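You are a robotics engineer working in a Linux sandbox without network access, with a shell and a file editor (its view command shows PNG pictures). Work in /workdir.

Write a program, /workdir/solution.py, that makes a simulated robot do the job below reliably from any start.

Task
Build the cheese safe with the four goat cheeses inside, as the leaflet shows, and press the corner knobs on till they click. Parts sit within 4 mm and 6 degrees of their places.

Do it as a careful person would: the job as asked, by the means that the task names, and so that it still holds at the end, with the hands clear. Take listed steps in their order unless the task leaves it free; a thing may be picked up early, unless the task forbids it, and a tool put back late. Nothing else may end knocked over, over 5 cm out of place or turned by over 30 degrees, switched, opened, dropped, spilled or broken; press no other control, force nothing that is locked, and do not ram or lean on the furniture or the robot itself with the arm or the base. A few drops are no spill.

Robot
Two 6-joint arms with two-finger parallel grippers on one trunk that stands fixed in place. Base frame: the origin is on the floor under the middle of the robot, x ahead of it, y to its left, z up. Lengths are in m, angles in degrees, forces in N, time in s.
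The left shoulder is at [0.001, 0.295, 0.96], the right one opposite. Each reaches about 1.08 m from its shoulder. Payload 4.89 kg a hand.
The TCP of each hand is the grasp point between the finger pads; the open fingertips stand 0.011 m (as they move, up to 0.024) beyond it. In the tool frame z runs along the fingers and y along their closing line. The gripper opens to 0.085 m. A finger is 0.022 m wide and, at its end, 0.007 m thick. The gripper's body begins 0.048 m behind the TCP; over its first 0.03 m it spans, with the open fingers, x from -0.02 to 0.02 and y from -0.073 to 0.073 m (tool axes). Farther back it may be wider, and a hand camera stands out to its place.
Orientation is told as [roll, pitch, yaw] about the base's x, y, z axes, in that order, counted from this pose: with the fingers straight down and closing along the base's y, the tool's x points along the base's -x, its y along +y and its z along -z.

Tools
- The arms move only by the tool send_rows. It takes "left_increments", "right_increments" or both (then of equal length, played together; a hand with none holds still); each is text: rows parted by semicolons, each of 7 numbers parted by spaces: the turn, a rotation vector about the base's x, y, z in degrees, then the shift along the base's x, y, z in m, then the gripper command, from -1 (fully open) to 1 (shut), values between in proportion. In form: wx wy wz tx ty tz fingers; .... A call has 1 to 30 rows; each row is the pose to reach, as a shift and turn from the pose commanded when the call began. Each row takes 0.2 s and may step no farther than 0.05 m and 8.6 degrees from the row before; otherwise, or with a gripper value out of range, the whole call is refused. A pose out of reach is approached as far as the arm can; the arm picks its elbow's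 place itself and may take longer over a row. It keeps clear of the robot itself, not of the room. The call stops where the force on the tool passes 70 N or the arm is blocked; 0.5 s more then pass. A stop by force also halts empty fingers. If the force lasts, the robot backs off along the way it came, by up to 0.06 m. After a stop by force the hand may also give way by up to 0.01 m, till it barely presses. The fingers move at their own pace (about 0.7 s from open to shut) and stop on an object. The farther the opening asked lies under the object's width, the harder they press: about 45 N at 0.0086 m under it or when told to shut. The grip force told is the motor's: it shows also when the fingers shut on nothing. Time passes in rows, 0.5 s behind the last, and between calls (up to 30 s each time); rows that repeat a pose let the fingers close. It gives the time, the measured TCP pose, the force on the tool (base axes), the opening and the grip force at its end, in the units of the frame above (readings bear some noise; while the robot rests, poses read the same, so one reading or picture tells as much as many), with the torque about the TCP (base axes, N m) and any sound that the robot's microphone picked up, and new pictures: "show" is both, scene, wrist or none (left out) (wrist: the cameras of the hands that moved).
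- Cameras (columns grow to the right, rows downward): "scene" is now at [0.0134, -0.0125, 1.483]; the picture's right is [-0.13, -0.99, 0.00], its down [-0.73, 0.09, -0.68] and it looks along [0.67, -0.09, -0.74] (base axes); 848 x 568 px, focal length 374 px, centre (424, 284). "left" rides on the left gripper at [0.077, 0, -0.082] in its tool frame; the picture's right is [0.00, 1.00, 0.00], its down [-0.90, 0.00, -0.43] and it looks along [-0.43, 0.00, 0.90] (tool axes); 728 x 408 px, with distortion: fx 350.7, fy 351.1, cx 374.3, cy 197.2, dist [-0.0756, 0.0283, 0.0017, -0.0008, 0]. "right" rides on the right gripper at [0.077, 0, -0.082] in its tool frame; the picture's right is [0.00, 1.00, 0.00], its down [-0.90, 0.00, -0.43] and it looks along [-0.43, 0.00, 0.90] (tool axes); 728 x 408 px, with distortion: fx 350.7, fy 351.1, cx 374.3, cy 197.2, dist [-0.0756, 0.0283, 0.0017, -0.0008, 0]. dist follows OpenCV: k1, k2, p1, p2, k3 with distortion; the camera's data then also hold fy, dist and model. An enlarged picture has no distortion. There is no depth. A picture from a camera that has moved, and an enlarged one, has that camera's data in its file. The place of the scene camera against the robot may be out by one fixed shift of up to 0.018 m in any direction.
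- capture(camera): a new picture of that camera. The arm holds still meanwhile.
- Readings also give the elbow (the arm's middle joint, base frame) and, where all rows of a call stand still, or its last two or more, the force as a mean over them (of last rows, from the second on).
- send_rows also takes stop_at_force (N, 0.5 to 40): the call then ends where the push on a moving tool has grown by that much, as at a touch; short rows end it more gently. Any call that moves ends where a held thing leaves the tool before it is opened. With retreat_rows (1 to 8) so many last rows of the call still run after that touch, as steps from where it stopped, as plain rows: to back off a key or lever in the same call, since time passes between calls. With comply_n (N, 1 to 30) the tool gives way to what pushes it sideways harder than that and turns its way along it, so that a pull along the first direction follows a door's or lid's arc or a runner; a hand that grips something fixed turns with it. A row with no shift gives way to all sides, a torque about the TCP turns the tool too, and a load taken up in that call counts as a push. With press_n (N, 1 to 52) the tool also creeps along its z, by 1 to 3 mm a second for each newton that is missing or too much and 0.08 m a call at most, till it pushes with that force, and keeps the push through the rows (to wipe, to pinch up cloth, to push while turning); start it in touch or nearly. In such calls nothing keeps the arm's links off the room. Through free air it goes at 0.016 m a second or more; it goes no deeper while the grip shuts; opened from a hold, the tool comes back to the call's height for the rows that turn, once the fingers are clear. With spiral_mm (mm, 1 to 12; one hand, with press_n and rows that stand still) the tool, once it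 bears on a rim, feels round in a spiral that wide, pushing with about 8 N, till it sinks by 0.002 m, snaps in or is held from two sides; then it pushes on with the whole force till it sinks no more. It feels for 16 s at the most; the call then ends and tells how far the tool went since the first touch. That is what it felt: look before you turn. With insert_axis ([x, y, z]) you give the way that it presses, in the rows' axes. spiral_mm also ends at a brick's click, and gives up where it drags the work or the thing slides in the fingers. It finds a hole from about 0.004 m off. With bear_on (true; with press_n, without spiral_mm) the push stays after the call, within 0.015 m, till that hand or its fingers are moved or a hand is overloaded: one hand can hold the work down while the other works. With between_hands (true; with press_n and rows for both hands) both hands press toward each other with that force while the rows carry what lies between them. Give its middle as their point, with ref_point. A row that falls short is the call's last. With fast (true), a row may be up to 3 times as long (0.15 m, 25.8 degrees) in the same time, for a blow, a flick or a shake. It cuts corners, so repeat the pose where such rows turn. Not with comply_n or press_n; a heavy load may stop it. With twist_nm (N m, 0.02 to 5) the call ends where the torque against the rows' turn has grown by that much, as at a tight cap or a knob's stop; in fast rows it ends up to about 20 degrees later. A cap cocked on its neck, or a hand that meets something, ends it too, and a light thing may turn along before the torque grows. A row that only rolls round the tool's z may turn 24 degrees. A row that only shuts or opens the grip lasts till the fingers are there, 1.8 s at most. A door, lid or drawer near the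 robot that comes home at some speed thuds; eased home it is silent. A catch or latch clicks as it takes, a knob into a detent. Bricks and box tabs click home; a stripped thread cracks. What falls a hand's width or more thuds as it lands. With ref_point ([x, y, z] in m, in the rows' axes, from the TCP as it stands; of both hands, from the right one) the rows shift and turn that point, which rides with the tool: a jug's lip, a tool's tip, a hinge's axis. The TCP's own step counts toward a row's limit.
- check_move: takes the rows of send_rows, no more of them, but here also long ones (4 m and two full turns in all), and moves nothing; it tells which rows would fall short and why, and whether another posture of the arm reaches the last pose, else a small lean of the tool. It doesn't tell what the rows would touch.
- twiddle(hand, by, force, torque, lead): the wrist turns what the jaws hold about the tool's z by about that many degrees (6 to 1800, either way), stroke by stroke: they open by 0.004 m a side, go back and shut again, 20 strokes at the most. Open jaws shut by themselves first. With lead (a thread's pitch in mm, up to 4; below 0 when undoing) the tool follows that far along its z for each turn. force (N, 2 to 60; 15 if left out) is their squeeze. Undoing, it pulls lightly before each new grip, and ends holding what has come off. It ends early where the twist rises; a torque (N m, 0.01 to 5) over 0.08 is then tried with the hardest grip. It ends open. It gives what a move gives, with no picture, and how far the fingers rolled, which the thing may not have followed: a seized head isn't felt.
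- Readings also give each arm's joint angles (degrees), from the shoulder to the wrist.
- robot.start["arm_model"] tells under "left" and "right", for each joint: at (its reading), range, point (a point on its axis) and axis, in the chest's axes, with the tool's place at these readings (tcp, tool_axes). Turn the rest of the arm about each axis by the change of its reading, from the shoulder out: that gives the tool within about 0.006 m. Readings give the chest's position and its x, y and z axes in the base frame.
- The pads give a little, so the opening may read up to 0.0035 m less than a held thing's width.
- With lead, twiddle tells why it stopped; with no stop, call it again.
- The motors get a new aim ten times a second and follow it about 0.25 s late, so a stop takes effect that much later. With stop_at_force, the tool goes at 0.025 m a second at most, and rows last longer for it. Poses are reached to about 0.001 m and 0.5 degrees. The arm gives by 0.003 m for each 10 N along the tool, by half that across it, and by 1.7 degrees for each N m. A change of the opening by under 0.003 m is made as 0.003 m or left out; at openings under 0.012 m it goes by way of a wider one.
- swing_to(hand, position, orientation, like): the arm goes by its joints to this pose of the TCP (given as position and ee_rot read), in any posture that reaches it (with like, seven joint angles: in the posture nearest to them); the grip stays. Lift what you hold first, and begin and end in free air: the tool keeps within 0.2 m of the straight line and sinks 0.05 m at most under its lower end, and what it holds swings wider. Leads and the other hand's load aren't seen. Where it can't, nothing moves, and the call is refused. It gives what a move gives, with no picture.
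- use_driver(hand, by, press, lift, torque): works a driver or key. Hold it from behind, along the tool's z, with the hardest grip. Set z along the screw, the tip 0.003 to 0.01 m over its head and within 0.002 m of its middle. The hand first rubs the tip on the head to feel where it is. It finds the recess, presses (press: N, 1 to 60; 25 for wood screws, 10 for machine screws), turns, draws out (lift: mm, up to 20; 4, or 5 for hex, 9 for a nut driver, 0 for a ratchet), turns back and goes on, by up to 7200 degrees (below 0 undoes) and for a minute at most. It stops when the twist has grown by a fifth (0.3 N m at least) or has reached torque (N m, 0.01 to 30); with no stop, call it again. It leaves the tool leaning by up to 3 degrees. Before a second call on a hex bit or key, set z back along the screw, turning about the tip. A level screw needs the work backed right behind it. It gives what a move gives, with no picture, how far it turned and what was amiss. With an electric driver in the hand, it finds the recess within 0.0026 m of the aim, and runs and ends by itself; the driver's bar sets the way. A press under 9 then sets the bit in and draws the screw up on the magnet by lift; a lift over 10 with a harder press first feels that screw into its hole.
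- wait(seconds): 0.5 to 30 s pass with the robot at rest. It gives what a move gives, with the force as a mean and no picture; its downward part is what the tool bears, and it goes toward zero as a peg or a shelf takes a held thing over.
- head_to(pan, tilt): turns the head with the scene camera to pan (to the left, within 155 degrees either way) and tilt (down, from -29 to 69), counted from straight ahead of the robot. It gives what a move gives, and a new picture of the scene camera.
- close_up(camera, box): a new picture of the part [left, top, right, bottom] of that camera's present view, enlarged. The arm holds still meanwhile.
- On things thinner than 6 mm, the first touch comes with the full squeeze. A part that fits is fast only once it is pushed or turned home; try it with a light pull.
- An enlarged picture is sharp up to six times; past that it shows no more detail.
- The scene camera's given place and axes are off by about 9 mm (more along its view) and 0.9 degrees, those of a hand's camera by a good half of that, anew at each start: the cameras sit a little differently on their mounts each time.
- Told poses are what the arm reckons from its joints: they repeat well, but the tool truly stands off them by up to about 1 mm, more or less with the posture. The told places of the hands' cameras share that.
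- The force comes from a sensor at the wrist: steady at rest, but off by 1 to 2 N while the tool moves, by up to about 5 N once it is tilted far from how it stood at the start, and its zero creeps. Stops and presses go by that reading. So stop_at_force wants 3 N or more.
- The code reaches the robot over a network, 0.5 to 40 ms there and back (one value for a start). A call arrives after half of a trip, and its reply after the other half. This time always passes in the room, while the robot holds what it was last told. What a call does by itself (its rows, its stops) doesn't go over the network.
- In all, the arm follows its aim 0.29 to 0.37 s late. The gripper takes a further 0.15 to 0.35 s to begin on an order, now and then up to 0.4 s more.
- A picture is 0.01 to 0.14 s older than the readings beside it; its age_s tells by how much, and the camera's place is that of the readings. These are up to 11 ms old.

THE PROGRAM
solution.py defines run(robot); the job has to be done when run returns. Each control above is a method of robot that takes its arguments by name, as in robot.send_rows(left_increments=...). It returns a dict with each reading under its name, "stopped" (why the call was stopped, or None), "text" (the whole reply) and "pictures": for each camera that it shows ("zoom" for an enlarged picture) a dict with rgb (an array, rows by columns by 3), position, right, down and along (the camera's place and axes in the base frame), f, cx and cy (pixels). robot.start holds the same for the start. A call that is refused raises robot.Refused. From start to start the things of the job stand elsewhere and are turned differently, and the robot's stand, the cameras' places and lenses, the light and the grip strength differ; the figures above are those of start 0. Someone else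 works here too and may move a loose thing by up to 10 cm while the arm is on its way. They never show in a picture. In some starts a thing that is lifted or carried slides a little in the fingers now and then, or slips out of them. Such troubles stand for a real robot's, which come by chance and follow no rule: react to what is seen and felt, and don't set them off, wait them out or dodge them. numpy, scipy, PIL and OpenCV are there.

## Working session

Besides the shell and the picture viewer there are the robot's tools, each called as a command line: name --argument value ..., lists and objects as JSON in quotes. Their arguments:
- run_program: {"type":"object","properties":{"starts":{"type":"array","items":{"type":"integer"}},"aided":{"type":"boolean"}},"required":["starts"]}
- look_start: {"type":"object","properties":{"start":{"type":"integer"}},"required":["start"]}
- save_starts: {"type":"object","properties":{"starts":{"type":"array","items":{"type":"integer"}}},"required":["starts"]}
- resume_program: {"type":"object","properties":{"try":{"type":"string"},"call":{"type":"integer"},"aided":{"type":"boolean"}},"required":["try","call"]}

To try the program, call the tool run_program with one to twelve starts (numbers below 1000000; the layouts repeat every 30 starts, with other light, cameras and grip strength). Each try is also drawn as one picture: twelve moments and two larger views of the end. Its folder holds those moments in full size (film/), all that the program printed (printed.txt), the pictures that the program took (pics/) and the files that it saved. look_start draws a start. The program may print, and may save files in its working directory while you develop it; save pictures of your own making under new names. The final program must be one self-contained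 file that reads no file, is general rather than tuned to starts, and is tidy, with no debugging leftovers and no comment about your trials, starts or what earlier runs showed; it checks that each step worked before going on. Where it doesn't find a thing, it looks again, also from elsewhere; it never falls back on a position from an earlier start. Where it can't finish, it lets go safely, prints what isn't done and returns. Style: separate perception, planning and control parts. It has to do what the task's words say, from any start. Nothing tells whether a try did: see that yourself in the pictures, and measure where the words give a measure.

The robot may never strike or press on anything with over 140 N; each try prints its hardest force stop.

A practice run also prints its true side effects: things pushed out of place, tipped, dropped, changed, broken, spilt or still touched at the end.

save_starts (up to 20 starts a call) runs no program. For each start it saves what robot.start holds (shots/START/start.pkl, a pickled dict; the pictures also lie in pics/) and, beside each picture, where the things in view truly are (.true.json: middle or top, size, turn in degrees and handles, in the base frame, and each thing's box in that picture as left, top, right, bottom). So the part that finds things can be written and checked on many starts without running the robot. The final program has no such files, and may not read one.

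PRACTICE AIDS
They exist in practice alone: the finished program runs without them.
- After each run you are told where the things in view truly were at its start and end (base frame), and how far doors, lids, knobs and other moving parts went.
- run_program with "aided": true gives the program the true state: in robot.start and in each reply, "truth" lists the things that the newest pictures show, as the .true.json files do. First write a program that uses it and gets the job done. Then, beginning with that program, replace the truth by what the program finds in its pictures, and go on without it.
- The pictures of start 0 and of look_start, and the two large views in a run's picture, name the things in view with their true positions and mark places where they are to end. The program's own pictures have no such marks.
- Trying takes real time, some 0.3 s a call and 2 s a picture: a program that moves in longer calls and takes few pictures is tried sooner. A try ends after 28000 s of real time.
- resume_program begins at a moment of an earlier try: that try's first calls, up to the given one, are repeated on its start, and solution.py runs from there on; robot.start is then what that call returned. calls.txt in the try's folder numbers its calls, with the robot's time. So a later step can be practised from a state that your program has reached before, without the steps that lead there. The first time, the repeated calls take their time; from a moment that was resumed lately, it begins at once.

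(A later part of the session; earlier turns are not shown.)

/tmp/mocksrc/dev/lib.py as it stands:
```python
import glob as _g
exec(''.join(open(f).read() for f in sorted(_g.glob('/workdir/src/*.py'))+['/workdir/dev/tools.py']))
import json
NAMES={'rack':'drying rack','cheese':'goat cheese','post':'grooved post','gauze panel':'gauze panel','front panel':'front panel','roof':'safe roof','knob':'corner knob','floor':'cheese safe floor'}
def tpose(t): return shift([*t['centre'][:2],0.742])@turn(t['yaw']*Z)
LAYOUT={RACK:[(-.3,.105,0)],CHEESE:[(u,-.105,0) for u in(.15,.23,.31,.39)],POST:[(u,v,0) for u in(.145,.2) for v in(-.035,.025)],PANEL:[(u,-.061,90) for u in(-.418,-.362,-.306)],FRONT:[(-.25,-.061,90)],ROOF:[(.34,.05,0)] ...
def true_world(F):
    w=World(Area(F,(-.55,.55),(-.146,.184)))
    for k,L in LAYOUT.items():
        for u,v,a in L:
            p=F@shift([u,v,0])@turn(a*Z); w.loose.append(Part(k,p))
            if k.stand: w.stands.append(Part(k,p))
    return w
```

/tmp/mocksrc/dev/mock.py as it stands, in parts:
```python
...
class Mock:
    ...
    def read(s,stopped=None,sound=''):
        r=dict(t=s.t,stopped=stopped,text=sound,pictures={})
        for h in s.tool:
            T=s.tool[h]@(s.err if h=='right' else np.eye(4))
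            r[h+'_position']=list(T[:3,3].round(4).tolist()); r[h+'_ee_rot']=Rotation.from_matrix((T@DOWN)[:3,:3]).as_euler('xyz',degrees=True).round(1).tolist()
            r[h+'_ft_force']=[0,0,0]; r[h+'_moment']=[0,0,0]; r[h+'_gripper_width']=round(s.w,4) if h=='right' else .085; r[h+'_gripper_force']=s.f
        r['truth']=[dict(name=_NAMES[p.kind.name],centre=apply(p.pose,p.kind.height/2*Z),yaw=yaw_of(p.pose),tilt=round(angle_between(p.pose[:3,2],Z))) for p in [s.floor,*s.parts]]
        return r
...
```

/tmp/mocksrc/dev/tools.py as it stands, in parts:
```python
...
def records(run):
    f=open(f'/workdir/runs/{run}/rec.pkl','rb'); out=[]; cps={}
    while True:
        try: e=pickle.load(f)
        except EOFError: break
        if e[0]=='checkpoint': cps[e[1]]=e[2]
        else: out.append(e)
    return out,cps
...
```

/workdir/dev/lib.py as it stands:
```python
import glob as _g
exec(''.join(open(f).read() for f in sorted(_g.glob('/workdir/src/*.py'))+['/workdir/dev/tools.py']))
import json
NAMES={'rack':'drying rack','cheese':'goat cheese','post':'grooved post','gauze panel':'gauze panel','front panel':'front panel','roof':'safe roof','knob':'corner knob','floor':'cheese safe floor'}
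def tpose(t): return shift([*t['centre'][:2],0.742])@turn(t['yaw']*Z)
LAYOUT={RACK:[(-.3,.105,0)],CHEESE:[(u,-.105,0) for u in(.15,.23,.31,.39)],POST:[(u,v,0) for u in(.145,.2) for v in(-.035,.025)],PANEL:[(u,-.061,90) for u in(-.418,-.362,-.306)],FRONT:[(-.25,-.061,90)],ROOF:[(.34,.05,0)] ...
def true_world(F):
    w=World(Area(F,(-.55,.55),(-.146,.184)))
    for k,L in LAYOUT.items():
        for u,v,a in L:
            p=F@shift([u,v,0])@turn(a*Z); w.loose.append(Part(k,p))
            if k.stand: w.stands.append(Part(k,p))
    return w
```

View /workdir/runs/009_start306/film.png

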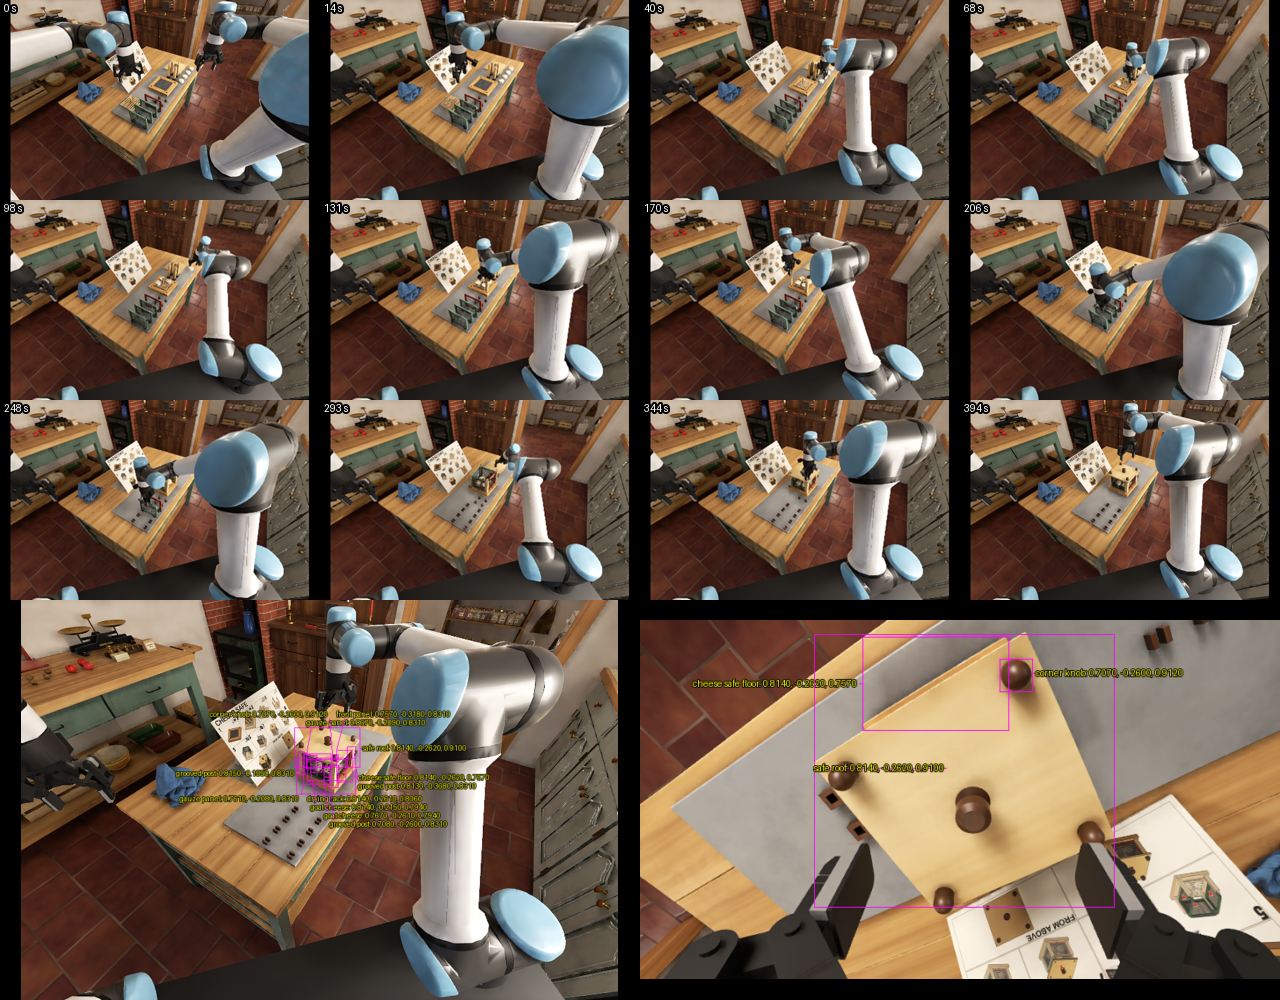

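```bash
cd /workdir; sed -n '/built 5/,$p' runs/009_start304/log.txt | cut -c1-260 | head -120; echo; sed -n '/built 1$/,/built 5/p' runs/009_start305/log.txt | cut -c1-260
```

```text
== call 57 t 116 cpu 23 built 5
  job post 0 0 0 20 21.8269
   #58 120.0 send_rows n9  [0.9684, -0.3802, 0.9489] [0.0, -19.9, -45.8] F [-0.1, 0.3, 0.0] M [-0.05, -0.01, -0.02] w 0.036 0.1  
   #59 capture
  facings post [122, 57, 27, 97] False
 loose post q 0.90/345 (1.1 -1.0 -0.1 mm; 0.0 0.0 -0.7) err(1.4 0.3 -3.3; yaw -1.5 tilt 0)
   #60 124.2 send_rows n3 {'stop_at_force': 4} [0.9891, -0.4025, 0.8708] [0.1, -20.2, -46.2] F [0.1, 0.9, -0.3] M [-0.13, 0.03, -0.01] w 0.036 0.1  
   #61 125.4 send_rows n1  [0.989, -0.4026, 0.8708] [0.1, -20.2, -46.7] F [0.0, -0.4, -0.3] M [-0.03, 0.05, 0.01] w 0.0201 26.7  
   #62 132.3 send_rows n24  [0.7247, -0.278, 0.9128] [0.1, -20.3, -44.7] F [-0.1, 0.6, -0.3] M [-0.08, 0.01, 0.0] w 0.0201 27.0  
   #63 capture
 held post q 0.70/662 vs grip (8.5 -0.5 -8.0 mm; -0.4 -3.2 0.1) err(2.0 0.8 -2.6; yaw 0.5 tilt 1)
 safe q 0.92/1326 err(0.8 0.8 -4.8; yaw 0.4 tilt 0) part vs seat (-0.6 59.5 23.9 mm; -0.1 -3.4 8.1)
   #64 135.7 send_rows n9  [0.6836, -0.3206, 0.9205] [0.4, -17.0, -52.8] F [0.0, 0.4, -0.6] M [-0.07, 0.01, 0.0] w 0.0201 26.8  
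   #65 capture
 held post q 0.86/680 vs grip (-6.5 -0.2 0.2 mm; -0.2 3.4 0.1) err(0.2 0.4 -3.0; yaw 0.5 tilt 3)
 safe q 0.92/1261 err(0.1 0.8 -4.6; yaw 0.3 tilt 0) part vs seat (-5.4 -0.3 31.1 mm; -0.3 3.4 0.3)
   #66 137.9 send_rows n4  [0.6814, -0.3188, 0.9199] [0.5, -20.4, -53.3] F [0.5, 0.2, -0.8] M [-0.05, 0.07, -0.02] w 0.0201 26.4  
   #67 capture
 held post q 0.84/702 vs grip (0.4 0.1 -0.0 mm; -0.0 0.2 -0.0) err(0.8 0.5 -3.5; yaw 1.0 tilt 0)
 safe q 0.88/1113 err(0.7 0.8 -4.6; yaw 0.3 tilt 0) part vs seat (0.0 -0.7 30.5 mm; -0.2 0.1 -0.3)
   #68 140.8 send_rows n2 {'stop_at_force': 8} [0.682, -0.3184, 0.8908] [0.5, -20.4, -53.3] F [0.5, 0.5, 1.3] M [-0.05, 0.1, -0.04] w 0.0201 26.5 stopped in row 2 (right hand): the force on the tool changed by as much as was asked; the  
  gap post (0, 0) 0.0014
   #69 142.3 send_rows n2 {'stop_at_force': 18} [0.6819, -0.3182, 0.8902] [0.5, -20.5, -53.3] F [0.3, -0.6, -0.8] M [-0.09, -0.07, 0.01] w 0.0201 26.4 stopped in row 2 (right hand): the force on the tool changed by as much as was asked; the  
  pressed post 0.0008 0
   #70 144.8 send_rows n5  [0.6634, -0.2952, 0.9686] [0.5, -20.5, -53.3] F [0.4, 0.3, 0.0] M [-0.02, 0.07, -0.03] w 0.0364 0.1  
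   #71 capture
 placed post 0 q 0.91/450 (1.3 0.5 -0.7 mm; 0.2 -0.0 -1.4) err(0.8 0.2 -3.3; yaw 0.3 tilt 0)
== call 71 t 145 cpu 28 built 6
  job post 3 0 0 0 30.0498
   #72 147.5 send_rows n7  [0.9098, -0.4071, 0.9547] [0.2, 0.2, -43.7] F [-0.3, 0.0, 0.1] M [-0.01, -0.02, 0.01] w 0.0364 0.1  
   #73 capture
  facings post [-185, -253, -244, -173] False
 loose post q 0.14/423 (1.0 -1.1 0.1 mm; 0.0 0.0 -84.9) err(-34.2 -7.6 -4.1; yaw -75.7 tilt 4)
   #74 capture
  facings post [-82, -185, -186, -79] False
  facings post [-86, -203, -200, -90] False
   #75 152.1 send_rows n13  [0.8966, -0.3996, 1.0377] [0.1, -0.3, 60.4] F [-0.4, 0.0, 0.2] M [0.01, -0.06, 0.0] w 0.0852 0.1  
   #76 capture
  facings post [-11, -154, -188, -26] False
   #77 156.4 send_rows n12  [0.8936, -0.3652, 1.0373] [0.2, -9.9, -34.7] F [0.0, 1.0, 0.2] M [-0.13, 0.0, -0.02] w 0.0852 0.1  
   #78 capture
  facings post [58, -13, -56, 6] False
  found post 7 0.7107 363.0
  job post 1 0 0 10 34.2446
   #79 159.2 send_rows n3  [0.9393, -0.3536, 0.9531] [0.2, -10.1, -42.9] F [0.1, 0.8, 0.2] M [-0.1, 0.01, -0.02] w 0.0364 0.0  
   #80 capture
  facings post [-234, -399, -491, -384] False
 loose post q 0.06/480 (-0.2 1.4 -0.0 mm; 0.0 0.0 -5.0) err(-17.7 94.7 -4.2; yaw 5.0 tilt 4)
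   #81 capture
   #82 163.7 send_rows n13  [0.8963, -0.3993, 1.0377] [0.0, 0.0, 60.2] F [0.1, 0.6, -0.4] M [-0.07, 0.02, 0.01] w 0.0852 0.0  
   #83 capture
  facings post [-125, -303, -260, -107] False
   #84 167.8 send_rows n12  [0.8937, -0.366, 1.038] [-0.1, -9.9, -34.6] F [-0.1, 0.0, 0.6] M [0.01, -0.01, 0.0] w 0.0852 0.0  
   #85 capture
  facings post [-44, -167, -163, -67] False
  facings post [-34, -106, -134, -62] False
   #86 170.8 send_rows n4  [0.7585, -0.2763, 1.0375] [-0.1, -10.3, -14.8] F [0.6, 0.2, -0.1] M [0.0, 0.09, -0.01] w 0.0852 0.0  
   #87 capture
  facings post [72, 38, -41, -18] False
  found post 11 0.8276 261.0
  job post 1 0 270 0 3.7955
   #88 174.1 send_rows n6  [0.6514, -0.1615, 0.9543] [0.0, -0.1, -58.2] F [0.2, -0.2, -0.3] M [0.05, 0.02, 0.0] w 0.036 0.0  
   #89 capture
  facings post [-245, -243, -181, -179] False
 loose post q 0.07/375 (0.3 -0.3 0.0 mm; 0.0 0.0 -88.6) err(-152.1 60.3 -14.9; yaw -3.7 tilt 0)
   #90 capture
   #91 180.3 send_rows n22  [0.7447, -0.209, 1.0373] [0.2, 0.0, 120.3] F [0.3, 0.0, -0.1] M [-0.01, 0.06, -0.01] w 0.0848 0.1  
   #92 capture
  facings post [-63, -108, -131, -127] False
   #93 185.3 send_rows n15  [0.5207, -0.0693, 1.0376] [-0.1, -9.9, 0.2] F [-0.4, 1.3, 0.1] M [-0.17, -0.03, -0.04] w 0.0848 0.0  
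   #94 capture
  facings post [62, 65, 135, 138] False
  found post 12 0.9725 327.0
  job post 3 0 90 0 28.2768
   #95 189.5 send_rows n12  [0.8434, -0.4672, 0.9539] [0.3, 0.0, 35.7] F [0.3, 0.6, -0.5] M [-0.11, 0.05, 0.0] w 0.036 0.0  
   #96 capture
  facings post [3, -1, -97, -105] False
  facings post [50, 2, -22, -7] False
  found post 12 0.6622 444.0
 loose post q 0.66/444 (7.9 54.4 -0.0 mm; 0.0 0.0 -0.3) err(0.1 -3.2 -4.9; yaw -1.6 tilt 4)
  job post 3 0 90 0 26.4374
   #97 191.7 send_rows n2  [0.8915, -0.4417, 0.9536] [0.1, 0.0, 35.3] F [-0.2, -0.1, -0.3] M [0.01, -0.01, -0.01] w 0.036 0.1  
   #98 capture
  facings post [89, 61, -5, 51] False
  facings post [89, 57, -14, 48] False
  found post 1 0.7626 417.0
 loose post q 0.76/417 (0.2 -0.8 -0.1 mm; 0.0 0.0 1.6) err(0.1 -4.0 -5.1; yaw -0.0 tilt 4)
   #99 195.9 send_rows n3 {'stop_at_force': 4} [0.8911, -0.4425, 0.8705] [0.1, 0.0, 36.8] F [0.5, 0.3, 0.4] M [-0.04, 0.09, 0.02] w 0.036 0.1  
   #100 197.4 send_rows n1  [0.8911, -0.4425, 0.8706] [0.1, 0.0, 36.8] F [0.6, 0.1, 0.7] M [-0.03, 0.08, 0.02] w 0.0201 27.1  
   #101 203.2 send_rows n23  [0.8051, -0.2315, 0.9125] [-0.2, 0.0, -52.6] F [0.3, 0.4, 0.5] M [-0.03, 0.05, 0.02] w 0.0201 26.7  
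   #102 capture
 held post q 0.80/513 vs grip (-0.1 12.0 0.8 mm; 5.2 -0.1 0.1) err(-0.1 1.1 -4.8; yaw -0.6 tilt 4)
 safe q 0.84/2111 err(-0.4 0.7 -4.5; yaw 0.4 tilt 0) part vs seat (-0.1 12.6 31.5 mm; 5.3 -0.4 0.1)
   #103 205.4 send_rows n4  [0.8041, -0.2319, 0.9134] [0.3, 5.4, -52.6] F [-0.1, 0.5, -0.7] M [-0.07, -0.01, 0.0] w 0.0201 27.5  
   #104 capture
 held post q 0.88/517 vs grip (-0.0 -4.6 -2.4 mm; -2.8 -0.0 0.0) err(-0.3 1.3 -6.4; yaw -0.5 tilt 1)
 safe q 0.82/1999 err(-0.6 0.5 -4.6; yaw 0.3 tilt 0) part vs seat (-0.2 -4.9 29.6 mm; -3.0 0.1 0.2)
   #105 207.5 send_rows n4  [0.8028, -0.2301, 0.9149] [0.0, 2.6, -52.6] F [0.4, -0.2, -1.0] M [0.04, 0.07, -0.01] w 0.0201 26.9  
   #106 capture
 held post q 0.77/526 vs grip (-0.2 -0.0 0.6 mm; 0.2 0.0 0.0) err(-0.9 0.4 -6.4; yaw -0.5 tilt 2)
 safe q 0.83/2035 err(-0.9 0.7 -3.9; yaw 0.6 tilt 0) part vs seat (0.0 0.1 30.6 mm; 0.2 -0.3 -0.1)
   #107 210.6 send_rows n2 {'stop_at_force': 8} [0.8028, -0.2308, 0.8817] [0.4, 2.9, -52.6] F [0.4, -0.2, 1.7] M [0.06, -0.03, -0.01] w 0.0201 27.1 stopped in row 2 (right hand): the force on the tool changed by as much as was asked; the  
  gap post (0, 0) -0.0026
   #108 212.7 send_rows n5  [0.8045, -0.2343, 0.9645] [0.5, 2.9, -52.6] F [0.2, -0.1, 0.2] M [0.02, 0.03, -0.02] w 0.0364 0.0  
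   #109 capture
 placed post 0 q 0.98/846 (0.5 -1.2 -0.8 mm; -0.1 0.0 -0.4) err(0.2 -0.2 -3.7; yaw 0.4 tilt 0)
 placed post 3 q 0.94/360 (0.2 0.2 -0.3 mm; 0.0 -0.1 0.2) err(-0.6 -0.5 -3.6; yaw -0.6 tilt 0)
== call 109 t 213 cpu 44 built 7
  mishap no post can be reached
   #110 215.4 send_rows n9  [0.7998, -0.2983, 1.0373] [-0.3, 0.2, 15.5] F [0.8, 0.6, -0.4] M [-0.08, 0.11, -0.01] w 0.0852 0.1  
   #111 capture
 placed post 0 q 0.00/0 (0.0 0.0 0.0 mm; -0.0 -0.0 -0.0) err(0.3 -0.3 -3.7; yaw 0.3 tilt 0)
 placed post 3 q 0.92/540 (-0.1 -0.3 0.1 mm; -0.2 -0.0 1.0) err(-0.5 -0.2 -3.9; yaw -0.7 tilt 0)
== call 111 t 215 cpu 44 built 7
  mishap no post can be reached
   #112 216.5 send_rows n1  [0.7999, -0.298, 1.0372] [-0.3, 0.2, 15.4] F [0.7, 0.9, -0.6] M [-0.11, 0.12, -0.01] w 0.0852 0.1  
   #113 capture
 placed post 0 q 0.00/0 (0.0 0.0 0.0 mm; -0.0 -0.0 0.0) err(0.3 -0.2 -3.7; yaw 0.3 tilt 0)
 placed post 3 q 0.89/540 (0.0 -0.3 0.3 mm; -0.2 -0.0 0.9) err(-0.6 -0.2 -3.9; yaw -0.7 tilt 0)
== call 113 t 216 cpu 44 built 7

== call 21 t 36 cpu 9 built 1
  job cheese 3 0 135 0 7.9861
   #22 41.3 send_rows n9  [0.8458, -0.4448, 0.8215] [-0.1, -0.1, 90.7] F [-0.1, -0.1, -0.3] M [0.0, -0.02, 0.0] w 0.0627 0.1  
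   #23 capture
  facings cheese [102] False
 loose cheese q 0.86/333 (0.3 0.7 0.3 mm; 0.0 0.0 -0.0) err(-0.7 -0.6 1.6; yaw -0.3 tilt 0)
   #24 44.1 send_rows n2 {'stop_at_force': 4} [0.846, -0.4456, 0.769] [0.0, 0.0, 90.7] F [0.0, -0.3, 0.4] M [0.04, 0.0, 0.01] w 0.0627 0.1  
   #25 46.6 send_rows n1  [0.8461, -0.4456, 0.7691] [0.0, 0.0, 90.7] F [-0.2, -0.4, 0.3] M [0.06, -0.01, 0.01] w 0.0495 3.9  
   #26 53.5 send_rows n18  [0.8108, -0.2186, 0.8221] [-0.1, 0.0, 90.7] F [-0.1, -0.3, 0.3] M [0.04, -0.03, 0.02] w 0.0495 4.5  
   #27 capture
 held cheese q 0.93/324 vs grip (-0.5 -0.1 0.1 mm; -0.0 -0.1 -0.0) err(-0.7 -0.2 1.7; yaw -0.3 tilt 0)
 safe q 0.96/1054 err(-0.5 -0.1 1.8; yaw -0.3 tilt 0) part vs seat (-0.7 -0.2 11.5 mm; 0.1 -0.1 0.0)
   #28 55.2 send_rows n2 {'stop_at_force': 3} [0.8119, -0.2187, 0.809] [0.0, 0.0, 90.7] F [-0.4, -0.2, -0.5] M [0.02, -0.06, 0.03] w 0.0495 4.9 stopped in row 2 (right hand): the force on the tool changed by as much as was asked; the  
  gap cheese (0, 0) -0.0016
   #29 57.0 send_rows n4  [0.8114, -0.219, 0.8633] [-0.1, 0.0, 90.7] F [-0.4, -0.3, -0.6] M [0.05, -0.03, 0.0] w 0.0625 0.1  
   #30 capture
 placed cheese 3 q 0.85/285 (0.2 0.1 0.2 mm; -0.0 -0.0 0.0) err(-0.5 -0.8 2.1; yaw -0.3 tilt 0)
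== call 30 t 57 cpu 15 built 2
  job cheese 1 0 135 0 6.4897
   #31 61.7 send_rows n14  [0.9034, -0.5016, 0.8219] [0.0, -0.1, 90.7] F [-0.3, 0.0, 0.1] M [-0.02, -0.04, 0.02] w 0.0625 0.1  
   #32 capture
  facings cheese [88] False
 loose cheese q 0.82/330 (-0.5 0.8 0.2 mm; 0.0 0.0 -0.0) err(-0.9 -0.3 1.3; yaw -0.3 tilt 0)
   #33 64.5 send_rows n2 {'stop_at_force': 4} [0.9033, -0.5006, 0.7688] [-0.1, 0.0, 90.7] F [0.1, -0.2, 0.2] M [0.02, 0.03, 0.01] w 0.0625 0.1  
   #34 67.3 send_rows n1  [0.9029, -0.5004, 0.7694] [-0.2, 0.0, 90.7] F [0.9, -0.6, 2.1] M [0.04, -0.01, 0.01] w 0.0495 9.4 stopped in row 1 (right hand): the held thing left the tool; the commanded pose is now the 
   #35 69.3 send_rows n15  [0.8525, -0.4852, 0.8619] [-0.3, 0.0, 90.7] F [-0.1, -0.1, -0.5] M [0.03, -0.01, -0.01] w 0.0488 0.0 stopped in row 6 (right hand): the held thing left the tool; the commanded pose is now the 
   #36 capture
   #37 70.4 send_rows n1  [0.8523, -0.4851, 0.8623] [-0.3, 0.0, 90.7] F [0.0, -0.2, 0.2] M [0.03, 0.0, 0.0] w 0.0627 0.1  
  mishap the cheese has slipped out of the fingers
   #38 73.1 send_rows n10  [0.7731, -0.2756, 1.0429] [-0.2, 0.2, 15.8] F [0.3, -0.1, -0.2] M [0.02, 0.03, 0.0] w 0.0851 0.0  
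   #39 capture
 placed cheese 0 q 0.25/171 (-3.8 1.7 0.1 mm; -0.0 -0.0 -0.0) err(-0.9 -67.3 2.1; yaw -0.2 tilt 0)
 placed cheese 1 q 0.22/165 (-1.2 1.6 -0.1 mm; -0.0 -0.0 -0.0) err(65.1 -67.3 2.1; yaw -0.2 tilt 0)
 placed cheese 2 q 0.42/129 (-1.3 3.3 0.2 mm; -0.0 -0.0 -0.0) err(65.1 -1.3 2.1; yaw -0.2 tilt 0)
 placed cheese 3 q 0.92/159 (0.6 0.5 0.0 mm; 0.0 0.0 -0.0) err(-0.9 -1.3 2.1; yaw -0.2 tilt 0)
== call 39 t 73 cpu 17 built 2
   #40 capture
  facings cheese [54] False
  found cheese 1 0.9184 147.0
  job cheese 1 0 135 0 10.2445
   #41 77.1 send_rows n12  [0.9006, -0.5002, 0.8212] [-0.1, -0.1, 90.7] F [0.1, -0.3, -0.3] M [0.05, 0.0, 0.01] w 0.0625 0.1  
   #42 capture
  facings cheese [117] False
 loose cheese q 0.90/333 (-0.6 0.9 0.2 mm; 0.0 0.0 -0.0) err(-0.6 -0.4 1.3; yaw -0.3 tilt 0)
   #43 79.9 send_rows n2 {'stop_at_force': 4} [0.901, -0.4992, 0.7685] [-0.2, -0.1, 90.6] F [0.0, -0.3, 0.3] M [0.05, 0.01, 0.01] w 0.0625 0.1  
   #44 82.0 send_rows n1  [0.901, -0.4991, 0.7689] [-0.3, -0.1, 90.6] F [-0.1, -0.2, 0.5] M [0.01, -0.01, 0.01] w 0.0493 34.7  
   #45 83.0 send_rows n15  [0.901, -0.4992, 0.7737] [-0.3, -0.1, 90.6] F [-0.1, -0.2, -0.3] M [0.04, -0.01, 0.0] w 0.0495 9.1 stopped in row 1 (right hand): the held thing left the tool; the commanded pose is now the 
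   #46 capture
 held cheese q 0.98/414 vs grip (-0.5 -0.2 0.1 mm; -0.0 -0.0 0.0) err(-0.5 -0.2 1.2; yaw 0.6 tilt 0)
   #47 86.8 send_rows n14  [0.8115, -0.3104, 0.822] [-0.1, 0.0, 90.7] F [0.1, -0.6, -0.6] M [0.08, 0.0, 0.01] w 0.0495 4.7  
   #48 capture
 held cheese q 0.94/414 vs grip (0.1 0.2 0.2 mm; 0.0 -0.0 -0.0) err(-0.6 -0.5 1.7; yaw -0.3 tilt 0)
 safe q 0.96/1383 err(-0.2 -0.1 1.5; yaw -0.3 tilt 0) part vs seat (-1.2 -0.4 11.7 mm; 0.1 -0.2 -0.0)
   #49 88.5 send_rows n2 {'stop_at_force': 3} [0.8125, -0.3107, 0.8091] [-0.1, -0.1, 90.7] F [-0.1, -0.2, 0.1] M [0.04, -0.02, 0.01] w 0.0495 4.9 stopped in row 2 (right hand): the force on the tool changed by as much as was asked; the  
  gap cheese (0, 0) -0.0012
   #50 90.4 send_rows n4  [0.8125, -0.3107, 0.8626] [-0.1, 0.0, 90.7] F [-0.2, -0.7, -0.1] M [0.09, -0.02, -0.01] w 0.0625 0.0  
   #51 capture
 placed cheese 1 q 0.84/336 (-0.4 -0.4 0.6 mm; 0.0 -0.0 -0.0) err(-0.0 -1.0 2.3; yaw -0.3 tilt 0)
 placed cheese 3 q 0.88/198 (0.4 -0.6 0.1 mm; -0.0 -0.0 0.0) err(-0.4 -0.8 2.1; yaw -0.3 tilt 0)
== call 51 t 90 cpu 19 built 3
  job cheese 2 0 45 5 16.7698
   #52 97.0 send_rows n15  [0.9551, -0.5572, 0.8229] [0.1, -4.9, 0.7] F [-0.7, -0.8, 0.3] M [0.1, -0.09, 0.05] w 0.0625 0.0  
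   #53 capture
  facings cheese [135] False
 loose cheese q 0.96/327 (0.1 1.4 0.3 mm; 0.0 0.0 -0.0) err(0.6 -0.0 1.3; yaw -0.3 tilt 0)
   #54 99.8 send_rows n2 {'stop_at_force': 4} [0.9601, -0.5565, 0.7699] [0.1, -4.9, 0.7] F [0.0, -0.4, 0.4] M [0.05, 0.01, 0.03] w 0.0625 0.2  
   #55 102.2 send_rows n1  [0.9601, -0.5565, 0.7698] [0.1, -5.0, 0.7] F [-0.1, -0.3, 0.2] M [0.03, -0.01, 0.02] w 0.0576 1.6 stopped in row 1 (right hand): the held thing left the tool; the commanded pose is now the 
   #56 103.5 send_rows n1  [0.9601, -0.5565, 0.7698] [0.1, -5.0, 0.7] F [-0.1, -0.2, 0.2] M [0.01, 0.0, 0.03] w 0.0625 0.2  
   #57 104.6 send_rows n1  [0.9601, -0.5565, 0.7698] [0.1, -5.0, 0.7] F [0.0, -0.4, 0.2] M [0.04, 0.01, 0.03] w 0.0495 6.1  
   #58 111.6 send_rows n19  [0.8569, -0.2644, 0.8229] [0.1, -5.0, 0.7] F [-0.2, -0.3, -0.4] M [0.05, -0.03, 0.02] w 0.0495 6.1  
   #59 capture
 held cheese q 0.97/294 vs grip (0.4 -0.3 -0.0 mm; 0.0 -0.0 0.0) err(0.1 0.3 1.4; yaw -0.3 tilt 0)
 safe q 0.94/1036 err(0.4 0.2 1.5; yaw -0.2 tilt 0) part vs seat (-0.4 -0.8 11.4 mm; 0.1 -0.1 -0.1)
   #60 113.3 send_rows n2 {'stop_at_force': 3} [0.8576, -0.2638, 0.8103] [0.1, -5.0, 0.7] F [-0.2, -0.4, 0.6] M [0.05, -0.04, 0.03] w 0.0495 5.6 stopped in row 2 (right hand): the force on the tool changed by as much as was asked; the  
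  gap cheese (0, 0) -0.0012
   #61 115.2 send_rows n4  [0.8536, -0.264, 0.8635] [0.1, -5.0, 0.7] F [-0.2, -0.3, -0.1] M [0.04, -0.01, 0.0] w 0.062 0.1  
   #62 capture
 placed cheese 1 q 0.86/396 (-0.5 -0.2 0.2 mm; -0.0 0.0 -0.0) err(0.4 -0.6 2.0; yaw -0.3 tilt 0)
 placed cheese 2 q 0.97/270 (-0.5 -0.1 0.2 mm; 0.0 0.0 -0.0) err(0.3 -0.4 2.0; yaw -0.3 tilt 0)
 placed cheese 3 q 0.89/390 (0.1 0.1 0.0 mm; 0.0 -0.1 -0.0) err(0.1 -0.5 2.1; yaw -0.3 tilt 0)
== call 62 t 115 cpu 24 built 4
  job cheese 0 0 45 20 28.9639
   #63 120.7 send_rows n15  [0.9943, -0.6137, 0.8209] [0.2, -19.9, 0.8] F [-0.7, -0.6, -0.7] M [0.08, -0.13, 0.06] w 0.062 0.0  
   #64 capture
  facings cheese [140] False
 loose cheese q 0.99/318 (0.3 1.7 0.2 mm; 0.0 0.0 -0.0) err(0.1 -0.2 1.3; yaw -0.3 tilt 0)
   #65 123.6 send_rows n2 {'stop_at_force': 4} [1.0146, -0.6118, 0.7712] [0.1, -19.9, 0.9] F [-0.8, -1.1, -0.1] M [0.13, -0.13, 0.09] w 0.062 0.0  
   #66 124.9 send_rows n1  [1.0146, -0.6118, 0.7713] [0.1, -19.9, 0.9] F [-0.9, -1.0, 0.0] M [0.11, -0.14, 0.09] w 0.0495 4.3  
   #67 131.2 send_rows n22  [0.7614, -0.2656, 0.8248] [0.1, -19.9, 0.9] F [-0.4, -0.6, -0.3] M [0.07, -0.06, 0.06] w 0.0495 4.5  
   #68 capture
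 held cheese q 0.89/339 vs grip (0.3 -0.3 0.0 mm; -0.3 0.3 0.0) err(-0.2 -0.1 1.8; yaw -0.1 tilt 0)
 safe q 0.90/1801 err(0.4 0.5 1.2; yaw -0.4 tilt 0) part vs seat (0.2 -0.6 12.1 mm; -0.1 0.4 0.3)
   #69 132.9 send_rows n2 {'stop_at_force': 3} [0.7619, -0.2648, 0.8115] [-0.5, -20.3, 0.6] F [-0.5, -0.7, -0.8] M [0.07, -0.08, 0.07] w 0.0495 4.2 stopped in row 2 (right hand): the force on the tool changed by as much as was asked; the  
  gap cheese (0, 0) -0.0012
   #70 134.8 send_rows n4  [0.7433, -0.2651, 0.8616] [-0.5, -20.3, 0.6] F [-0.8, -0.6, -0.3] M [0.07, -0.12, 0.04] w 0.0625 0.0  
   #71 capture
 placed cheese 0 q 0.99/234 (-0.6 -0.6 0.5 mm; -0.0 0.0 -0.0) err(0.1 -0.2 1.5; yaw 0.6 tilt 0)
 placed cheese 1 q 1.00/111 (-0.2 -0.6 -0.3 mm; -0.0 0.0 -0.0) err(0.4 -0.2 1.6; yaw -0.4 tilt 0)
 placed cheese 2 q 0.97/111 (-0.6 -0.8 -0.5 mm; -0.0 -0.0 -0.0) err(0.3 0.1 1.6; yaw -0.4 tilt 0)
 placed cheese 3 q 1.00/117 (-0.4 -1.0 0.1 mm; -0.0 0.0 -0.0) err(0.1 0.1 1.5; yaw -0.4 tilt 0)
== call 71 t 135 cpu 28 built 5
```

View /workdir/runs/009_start304/film.png

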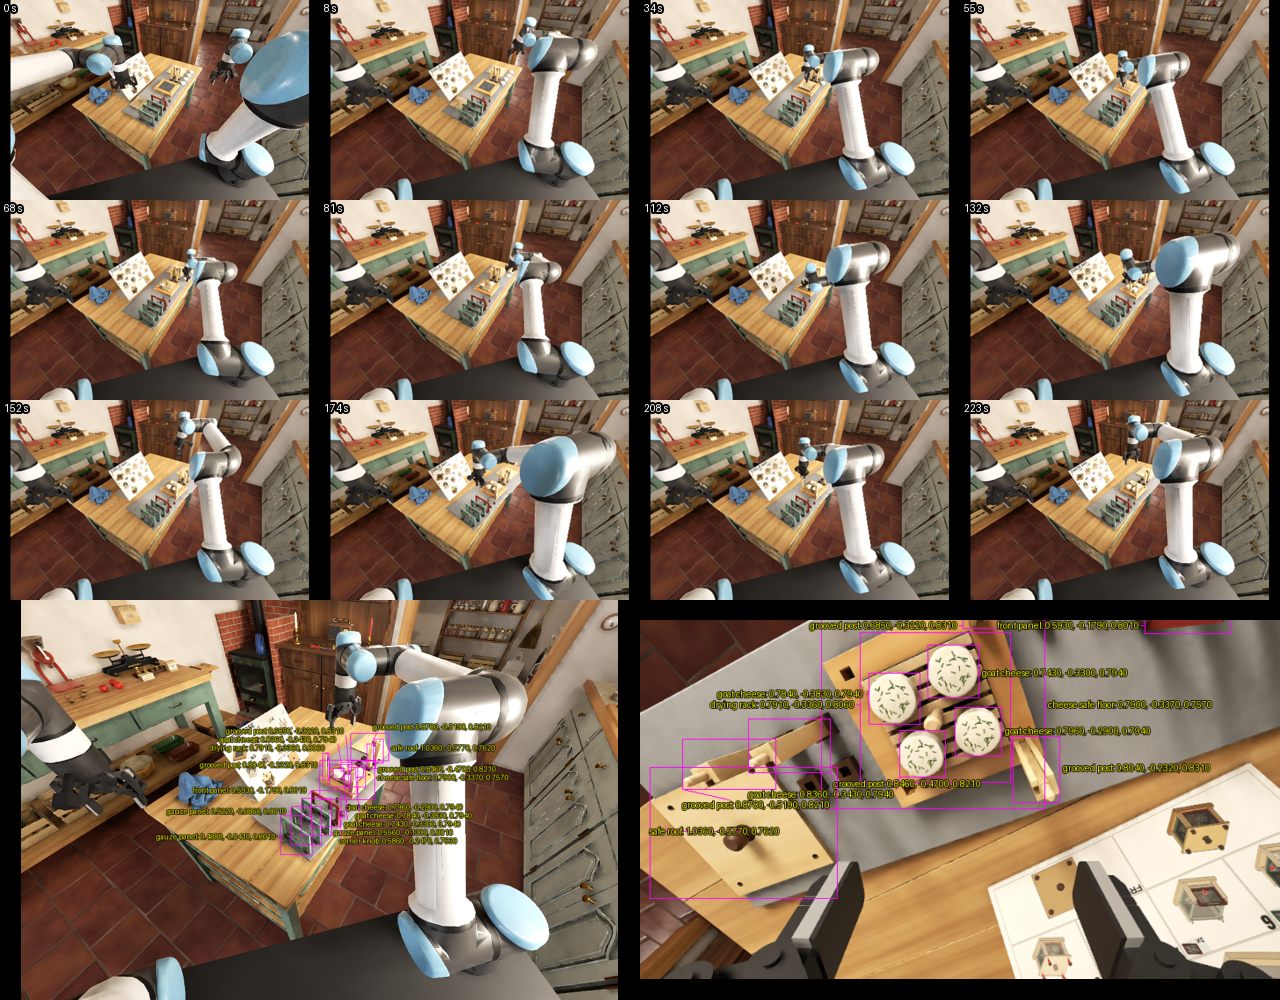

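```bash
cd /workdir; cat > dev/b1.py <<'E'
exec(open('/workdir/dev/lib.py').read())
R,c=records('009_start304')
for n in (61,62):
    print(n,R[n][1]); print(R[n][2]['text'][:600])
for n in (57,59,63,65,71,73):
    print(n,[(t['name'][-6:],np.round(t['centre'],3).tolist(),t['yaw'],t['tilt']) for t in R[n][2]['truth']])
E
python dev/b1.py; ls runs/009_start304/film; cat runs/009_start304/printed.txt | tail -5
```

```text
61 {'right_increments': '0.00000 0.00000 0.00000 0.00000 0.00000 0.00000 1.00000'}
t: 125.4
left_position: [0.4495, 0.3499, 1.0999]
left_ee_rot: [0.0, -0.1, 0.0]
left_ft_force: [-0.1, 0.0, -0.8]
left_mean force: [-0.21, 0.15, -0.78]
left_moment: [0.01, -0.01, -0.01]
left_gripper_width: 0.0852
left_gripper_force: 0.0
left_joint angles: [-9.6, -16.3, 0.0, 110.1, 93.9, 90.0, -9.6]
left_elbow: [-0.0559, 0.3931, 1.368]
right_position: [0.989, -0.4026, 0.8708]
right_ee_rot: [0.1, -20.2, -46.7]
right_ft_force: [0.0, -0.4, -0.3]
right_mean force: [0.15, -0.12, -0.4]
right_moment: [-0.03, 0.05, 0.01]
right_gripper_width: 0.0201
right_gripper_force: 26.7
right_joint angles: [-3.7, 64.
62 {'right_increments': '0.00000 0.00000 0.00000 0.00000 0.00000 0.00685 1.00000;0.00000 0.00000 0.00000 0.00000 0.00000 0.01370 1.00000;0.00000 0.00000 0.00000 0.00000 0.00000 0.02055 1.00000;0.00000 0.00000 0.00000 0.00000 0.00000 0.02740 1.00000;0.00000 0.00000 0.00000 0.00000 0.00000 0.02740 1.00000;-0.00000 -0.00000 0.00000 0.00000 0.00000 0.06145 1.00000;-0.00000 -0.00000 0.00000 0.00000 0.00000 0.09550 1.00000;-0.00000 -0.00000 0.00000 0.00000 0.00000 0.09550 1.00000;-0.00397 -0.00175 0.06294 -0.03012 -0.02485 0.09020 1.00000;-0.00797 -0.00351 0.12589 -0.06023 -0.04969 0.08490 1.00000;-0.01198 -0.00528 0.18883 -0.09035 -0.07454 0.07960 1.00000;-0.01602 -0.00706 0.25177 -0.12047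 -0.09938 0.07430 1.00000;-0.02007 -0.00886 0.31471 -0.15058 -0.12423 0.06901 1.00000;-0.02007 -0.00886 0.31471 -0.15058 -0.12423 0.06901 1.00000;-0.02381 -0.01052 0.37249 -0.15672 -0.09655 0.06950 1.00000;-0.03751 -0.01664 0.58226 -0.17458 -0.05986 0.07213 1.00000;-0.05144 -0.02289 0.79201 -0.19243 -0.02318 0.07475 1.00000;-0.06558 -0.02929 1.00173 -0.21029 0.01350 0.07737 1.00000;-0.07994 -0.03582 1.21144 -0.22814 0.05019 0.08000 1.00000;-0.09451 -0.04249 1.42114 -0.24600 0.08687 0.08262 1.00000;-0.10930 -0.04930 1.63081 -0.26385 0.12355 0.08525 1.00000;-0.10930 -0.04930 1.63081 -0.26385 0.12355 0.08525 1.00000;-0.10930 -0.04930 1.63081 -0.26385 0.12355 0.04140 1.00000;-0.10930 -0.04930 1.63081 -0.26385 0.12355 0.04140 1.00000'}
t: 132.3
left_position: [0.4494, 0.35, 1.0999]
left_ee_rot: [0.0, -0.1, 0.0]
left_ft_force: [-0.5, 0.2, -0.5]
left_moment: [-0.02, -0.05, 0.01]
left_gripper_width: 0.0852
left_gripper_force: 0.1
left_joint angles: [-9.6, -16.3, 0.0, 110.1, 93.9, 90.0, -9.6]
left_elbow: [-0.0559, 0.3931, 1.368]
right_position: [0.7247, -0.278, 0.9128]
right_ee_rot: [0.1, -20.3, -44.7]
right_ft_force: [-0.1, 0.6, -0.3]
right_moment: [-0.08, 0.01, 0.0]
right_gripper_width: 0.0201
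right_gripper_force: 27.0
right_joint angles: [6.2, 28.1, 0.0, 95.7, 137.0, 105.5, 49.1]
right_elbow: [0.258, -0.3911, 1.3351]
right jo
57 [(' floor', [0.831, -0.281, 0.757], -45.0, 0), ('g rack', [0.831, -0.28, 0.806], -45.0, 0), ('cheese', [0.83, -0.234, 0.794], -45.0, 0), ('cheese', [0.831, -0.327, 0.794], -45.0, 0), ('cheese', [0.877, -0.281, 0.794], -45.0, 0), ('cheese', [0.783, -0.281, 0.794], -45.0, 0), ('d post', [0.909, -0.408, 0.82], -45.0, 0), ('d post', [0.948, -0.447, 0.82], -45.0, 0), ('d post', [0.951, -0.365, 0.82], -45.0, 0), ('d post', [0.99, -0.404, 0.82], -45.0, 0), (' panel', [0.491, -0.029, 0.801], 45.0, 0), (' panel', [0.531, -0.069, 0.801], 45.0, 0), (' panel', [0.57, -0.108, 0.801], 45.0, 0), (' panel', [0.614, -0.151, 0.801], 45.0, 0), ('e roof', [1.107, -0.485, 0.762], -45.0, 0), ('r knob', [0.616, -0.219, 0.753], -45.0, 0)]
59 [(' floor', [0.831, -0.281, 0.757], -45.0, 0), ('g rack', [0.831, -0.28, 0.806], -45.0, 0), ('cheese', [0.83, -0.234, 0.794], -45.0, 0), ('cheese', [0.831, -0.327, 0.794], -45.0, 0), ('cheese', [0.877, -0.281, 0.794], -45.0, 0), ('cheese', [0.783, -0.281, 0.794], -45.0, 0), ('d post', [0.909, -0.408, 0.82], -45.0, 0), ('d post', [0.948, -0.447, 0.82], -45.0, 0), ('d post', [0.951, -0.365, 0.82], -45.0, 0), ('d post', [0.99, -0.404, 0.82], -45.0, 0), (' panel', [0.491, -0.029, 0.801], 45.0, 0), (' panel', [0.531, -0.069, 0.801], 45.0, 0), (' panel', [0.57, -0.108, 0.801], 45.0, 0), (' panel', [0.614, -0.151, 0.801], 45.0, 0), ('e roof', [1.107, -0.485, 0.762], -45.0, 0), ('r knob', [0.616, -0.219, 0.753], -45.0, 0)]
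63 [(' floor', [0.79, -0.337, 0.757], -53.0, 0), ('g rack', [0.791, -0.336, 0.806], -53.0, 0), ('cheese', [0.796, -0.29, 0.794], -53.0, 0), ('cheese', [0.784, -0.383, 0.794], -53.0, 0), ('cheese', [0.836, -0.343, 0.794], -53.0, 0), ('cheese', [0.743, -0.33, 0.794], -53.0, 0), ('d post', [0.846, -0.47, 0.821], -53.0, 4), ('d post', [0.878, -0.519, 0.821], -53.0, 4), ('d post', [0.894, -0.44, 0.821], -53.0, 4), ('d post', [0.728, -0.282, 0.853], -45.0, 1), (' panel', [0.488, -0.041, 0.801], 37.0, 0), (' panel', [0.522, -0.086, 0.801], 37.0, 0), (' panel', [0.556, -0.13, 0.801], 37.0, 0), (' panel', [0.593, -0.179, 0.801], 37.0, 0), ('e roof', [1.036, -0.577, 0.762], -53.0, 0), ('r knob', [0.586, -0.247, 0.753], -53.0, 0)]
65 [(' floor', [0.79, -0.337, 0.757], -53.0, 0), ('g rack', [0.791, -0.336, 0.806], -53.0, 0), ('cheese', [0.796, -0.29, 0.794], -53.0, 0), ('cheese', [0.784, -0.383, 0.794], -53.0, 0), ('cheese', [0.836, -0.343, 0.794], -53.0, 0), ('cheese', [0.743, -0.33, 0.794], -53.0, 0), ('d post', [0.846, -0.47, 0.821], -53.0, 4), ('d post', [0.878, -0.519, 0.821], -53.0, 4), ('d post', [0.894, -0.44, 0.821], -53.0, 4), ('d post', [0.685, -0.322, 0.861], -53.0, 3), (' panel', [0.488, -0.041, 0.801], 37.0, 0), (' panel', [0.522, -0.086, 0.801], 37.0, 0), (' panel', [0.556, -0.13, 0.801], 37.0, 0), (' panel', [0.593, -0.179, 0.801], 37.0, 0), ('e roof', [1.036, -0.577, 0.762], -53.0, 0), ('r knob', [0.586, -0.247, 0.753], -53.0, 0)]
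71 [(' floor', [0.79, -0.337, 0.757], -53.0, 0), ('g rack', [0.791, -0.336, 0.806], -53.0, 0), ('cheese', [0.796, -0.29, 0.794], -53.0, 0), ('cheese', [0.784, -0.383, 0.794], -53.0, 0), ('cheese', [0.836, -0.343, 0.794], -53.0, 0), ('cheese', [0.743, -0.33, 0.794], -53.0, 0), ('d post', [0.846, -0.47, 0.821], -53.0, 4), ('d post', [0.878, -0.519, 0.821], -53.0, 4), ('d post', [0.894, -0.44, 0.821], -53.0, 4), ('d post', [0.685, -0.322, 0.831], -53.0, 0), (' panel', [0.488, -0.041, 0.801], 37.0, 0), (' panel', [0.522, -0.086, 0.801], 37.0, 0), (' panel', [0.556, -0.13, 0.801], 37.0, 0), (' panel', [0.593, -0.179, 0.801], 37.0, 0), ('e roof', [1.036, -0.577, 0.762], -53.0, 0), ('r knob', [0.586, -0.247, 0.753], -53.0, 0)]
73 [(' floor', [0.79, -0.337, 0.757], -53.0, 0), ('g rack', [0.791, -0.336, 0.806], -53.0, 0), ('cheese', [0.796, -0.29, 0.794], -53.0, 0), ('cheese', [0.784, -0.383, 0.794], -53.0, 0), ('cheese', [0.836, -0.343, 0.794], -53.0, 0), ('cheese', [0.743, -0.33, 0.794], -53.0, 0), ('d post', [0.846, -0.47, 0.821], -53.0, 4), ('d post', [0.878, -0.519, 0.821], -53.0, 4), ('d post', [0.894, -0.44, 0.821], -53.0, 4), ('d post', [0.685, -0.322, 0.831], -53.0, 0), (' panel', [0.488, -0.041, 0.801], 37.0, 0), (' panel', [0.522, -0.086, 0.801], 37.0, 0), (' panel', [0.556, -0.13, 0.801], 37.0, 0), (' panel', [0.593, -0.179, 0.801], 37.0, 0), ('e roof', [1.036, -0.577, 0.762], -53.0, 0), ('r knob', [0.586, -0.247, 0.753], -53.0, 0)]
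00_0s.png
01_8s.png
02_34s.png
03_55s.png
04_68s.png
05_81s.png
06_112s.png
07_132s.png
08_152s.png
09_174s.png
10_208s.png
11_223s.png
Trying again: no post can be reached.
Trying again: no post can be reached.
Trying again: no post can be reached.
Stopped because no post can be reached. Not in place: 2 x post, 3 x gauze panel, 1 x front panel, 1 x roof, 4 x knob.
end: calls 125 t 223.1 cpu 46
```

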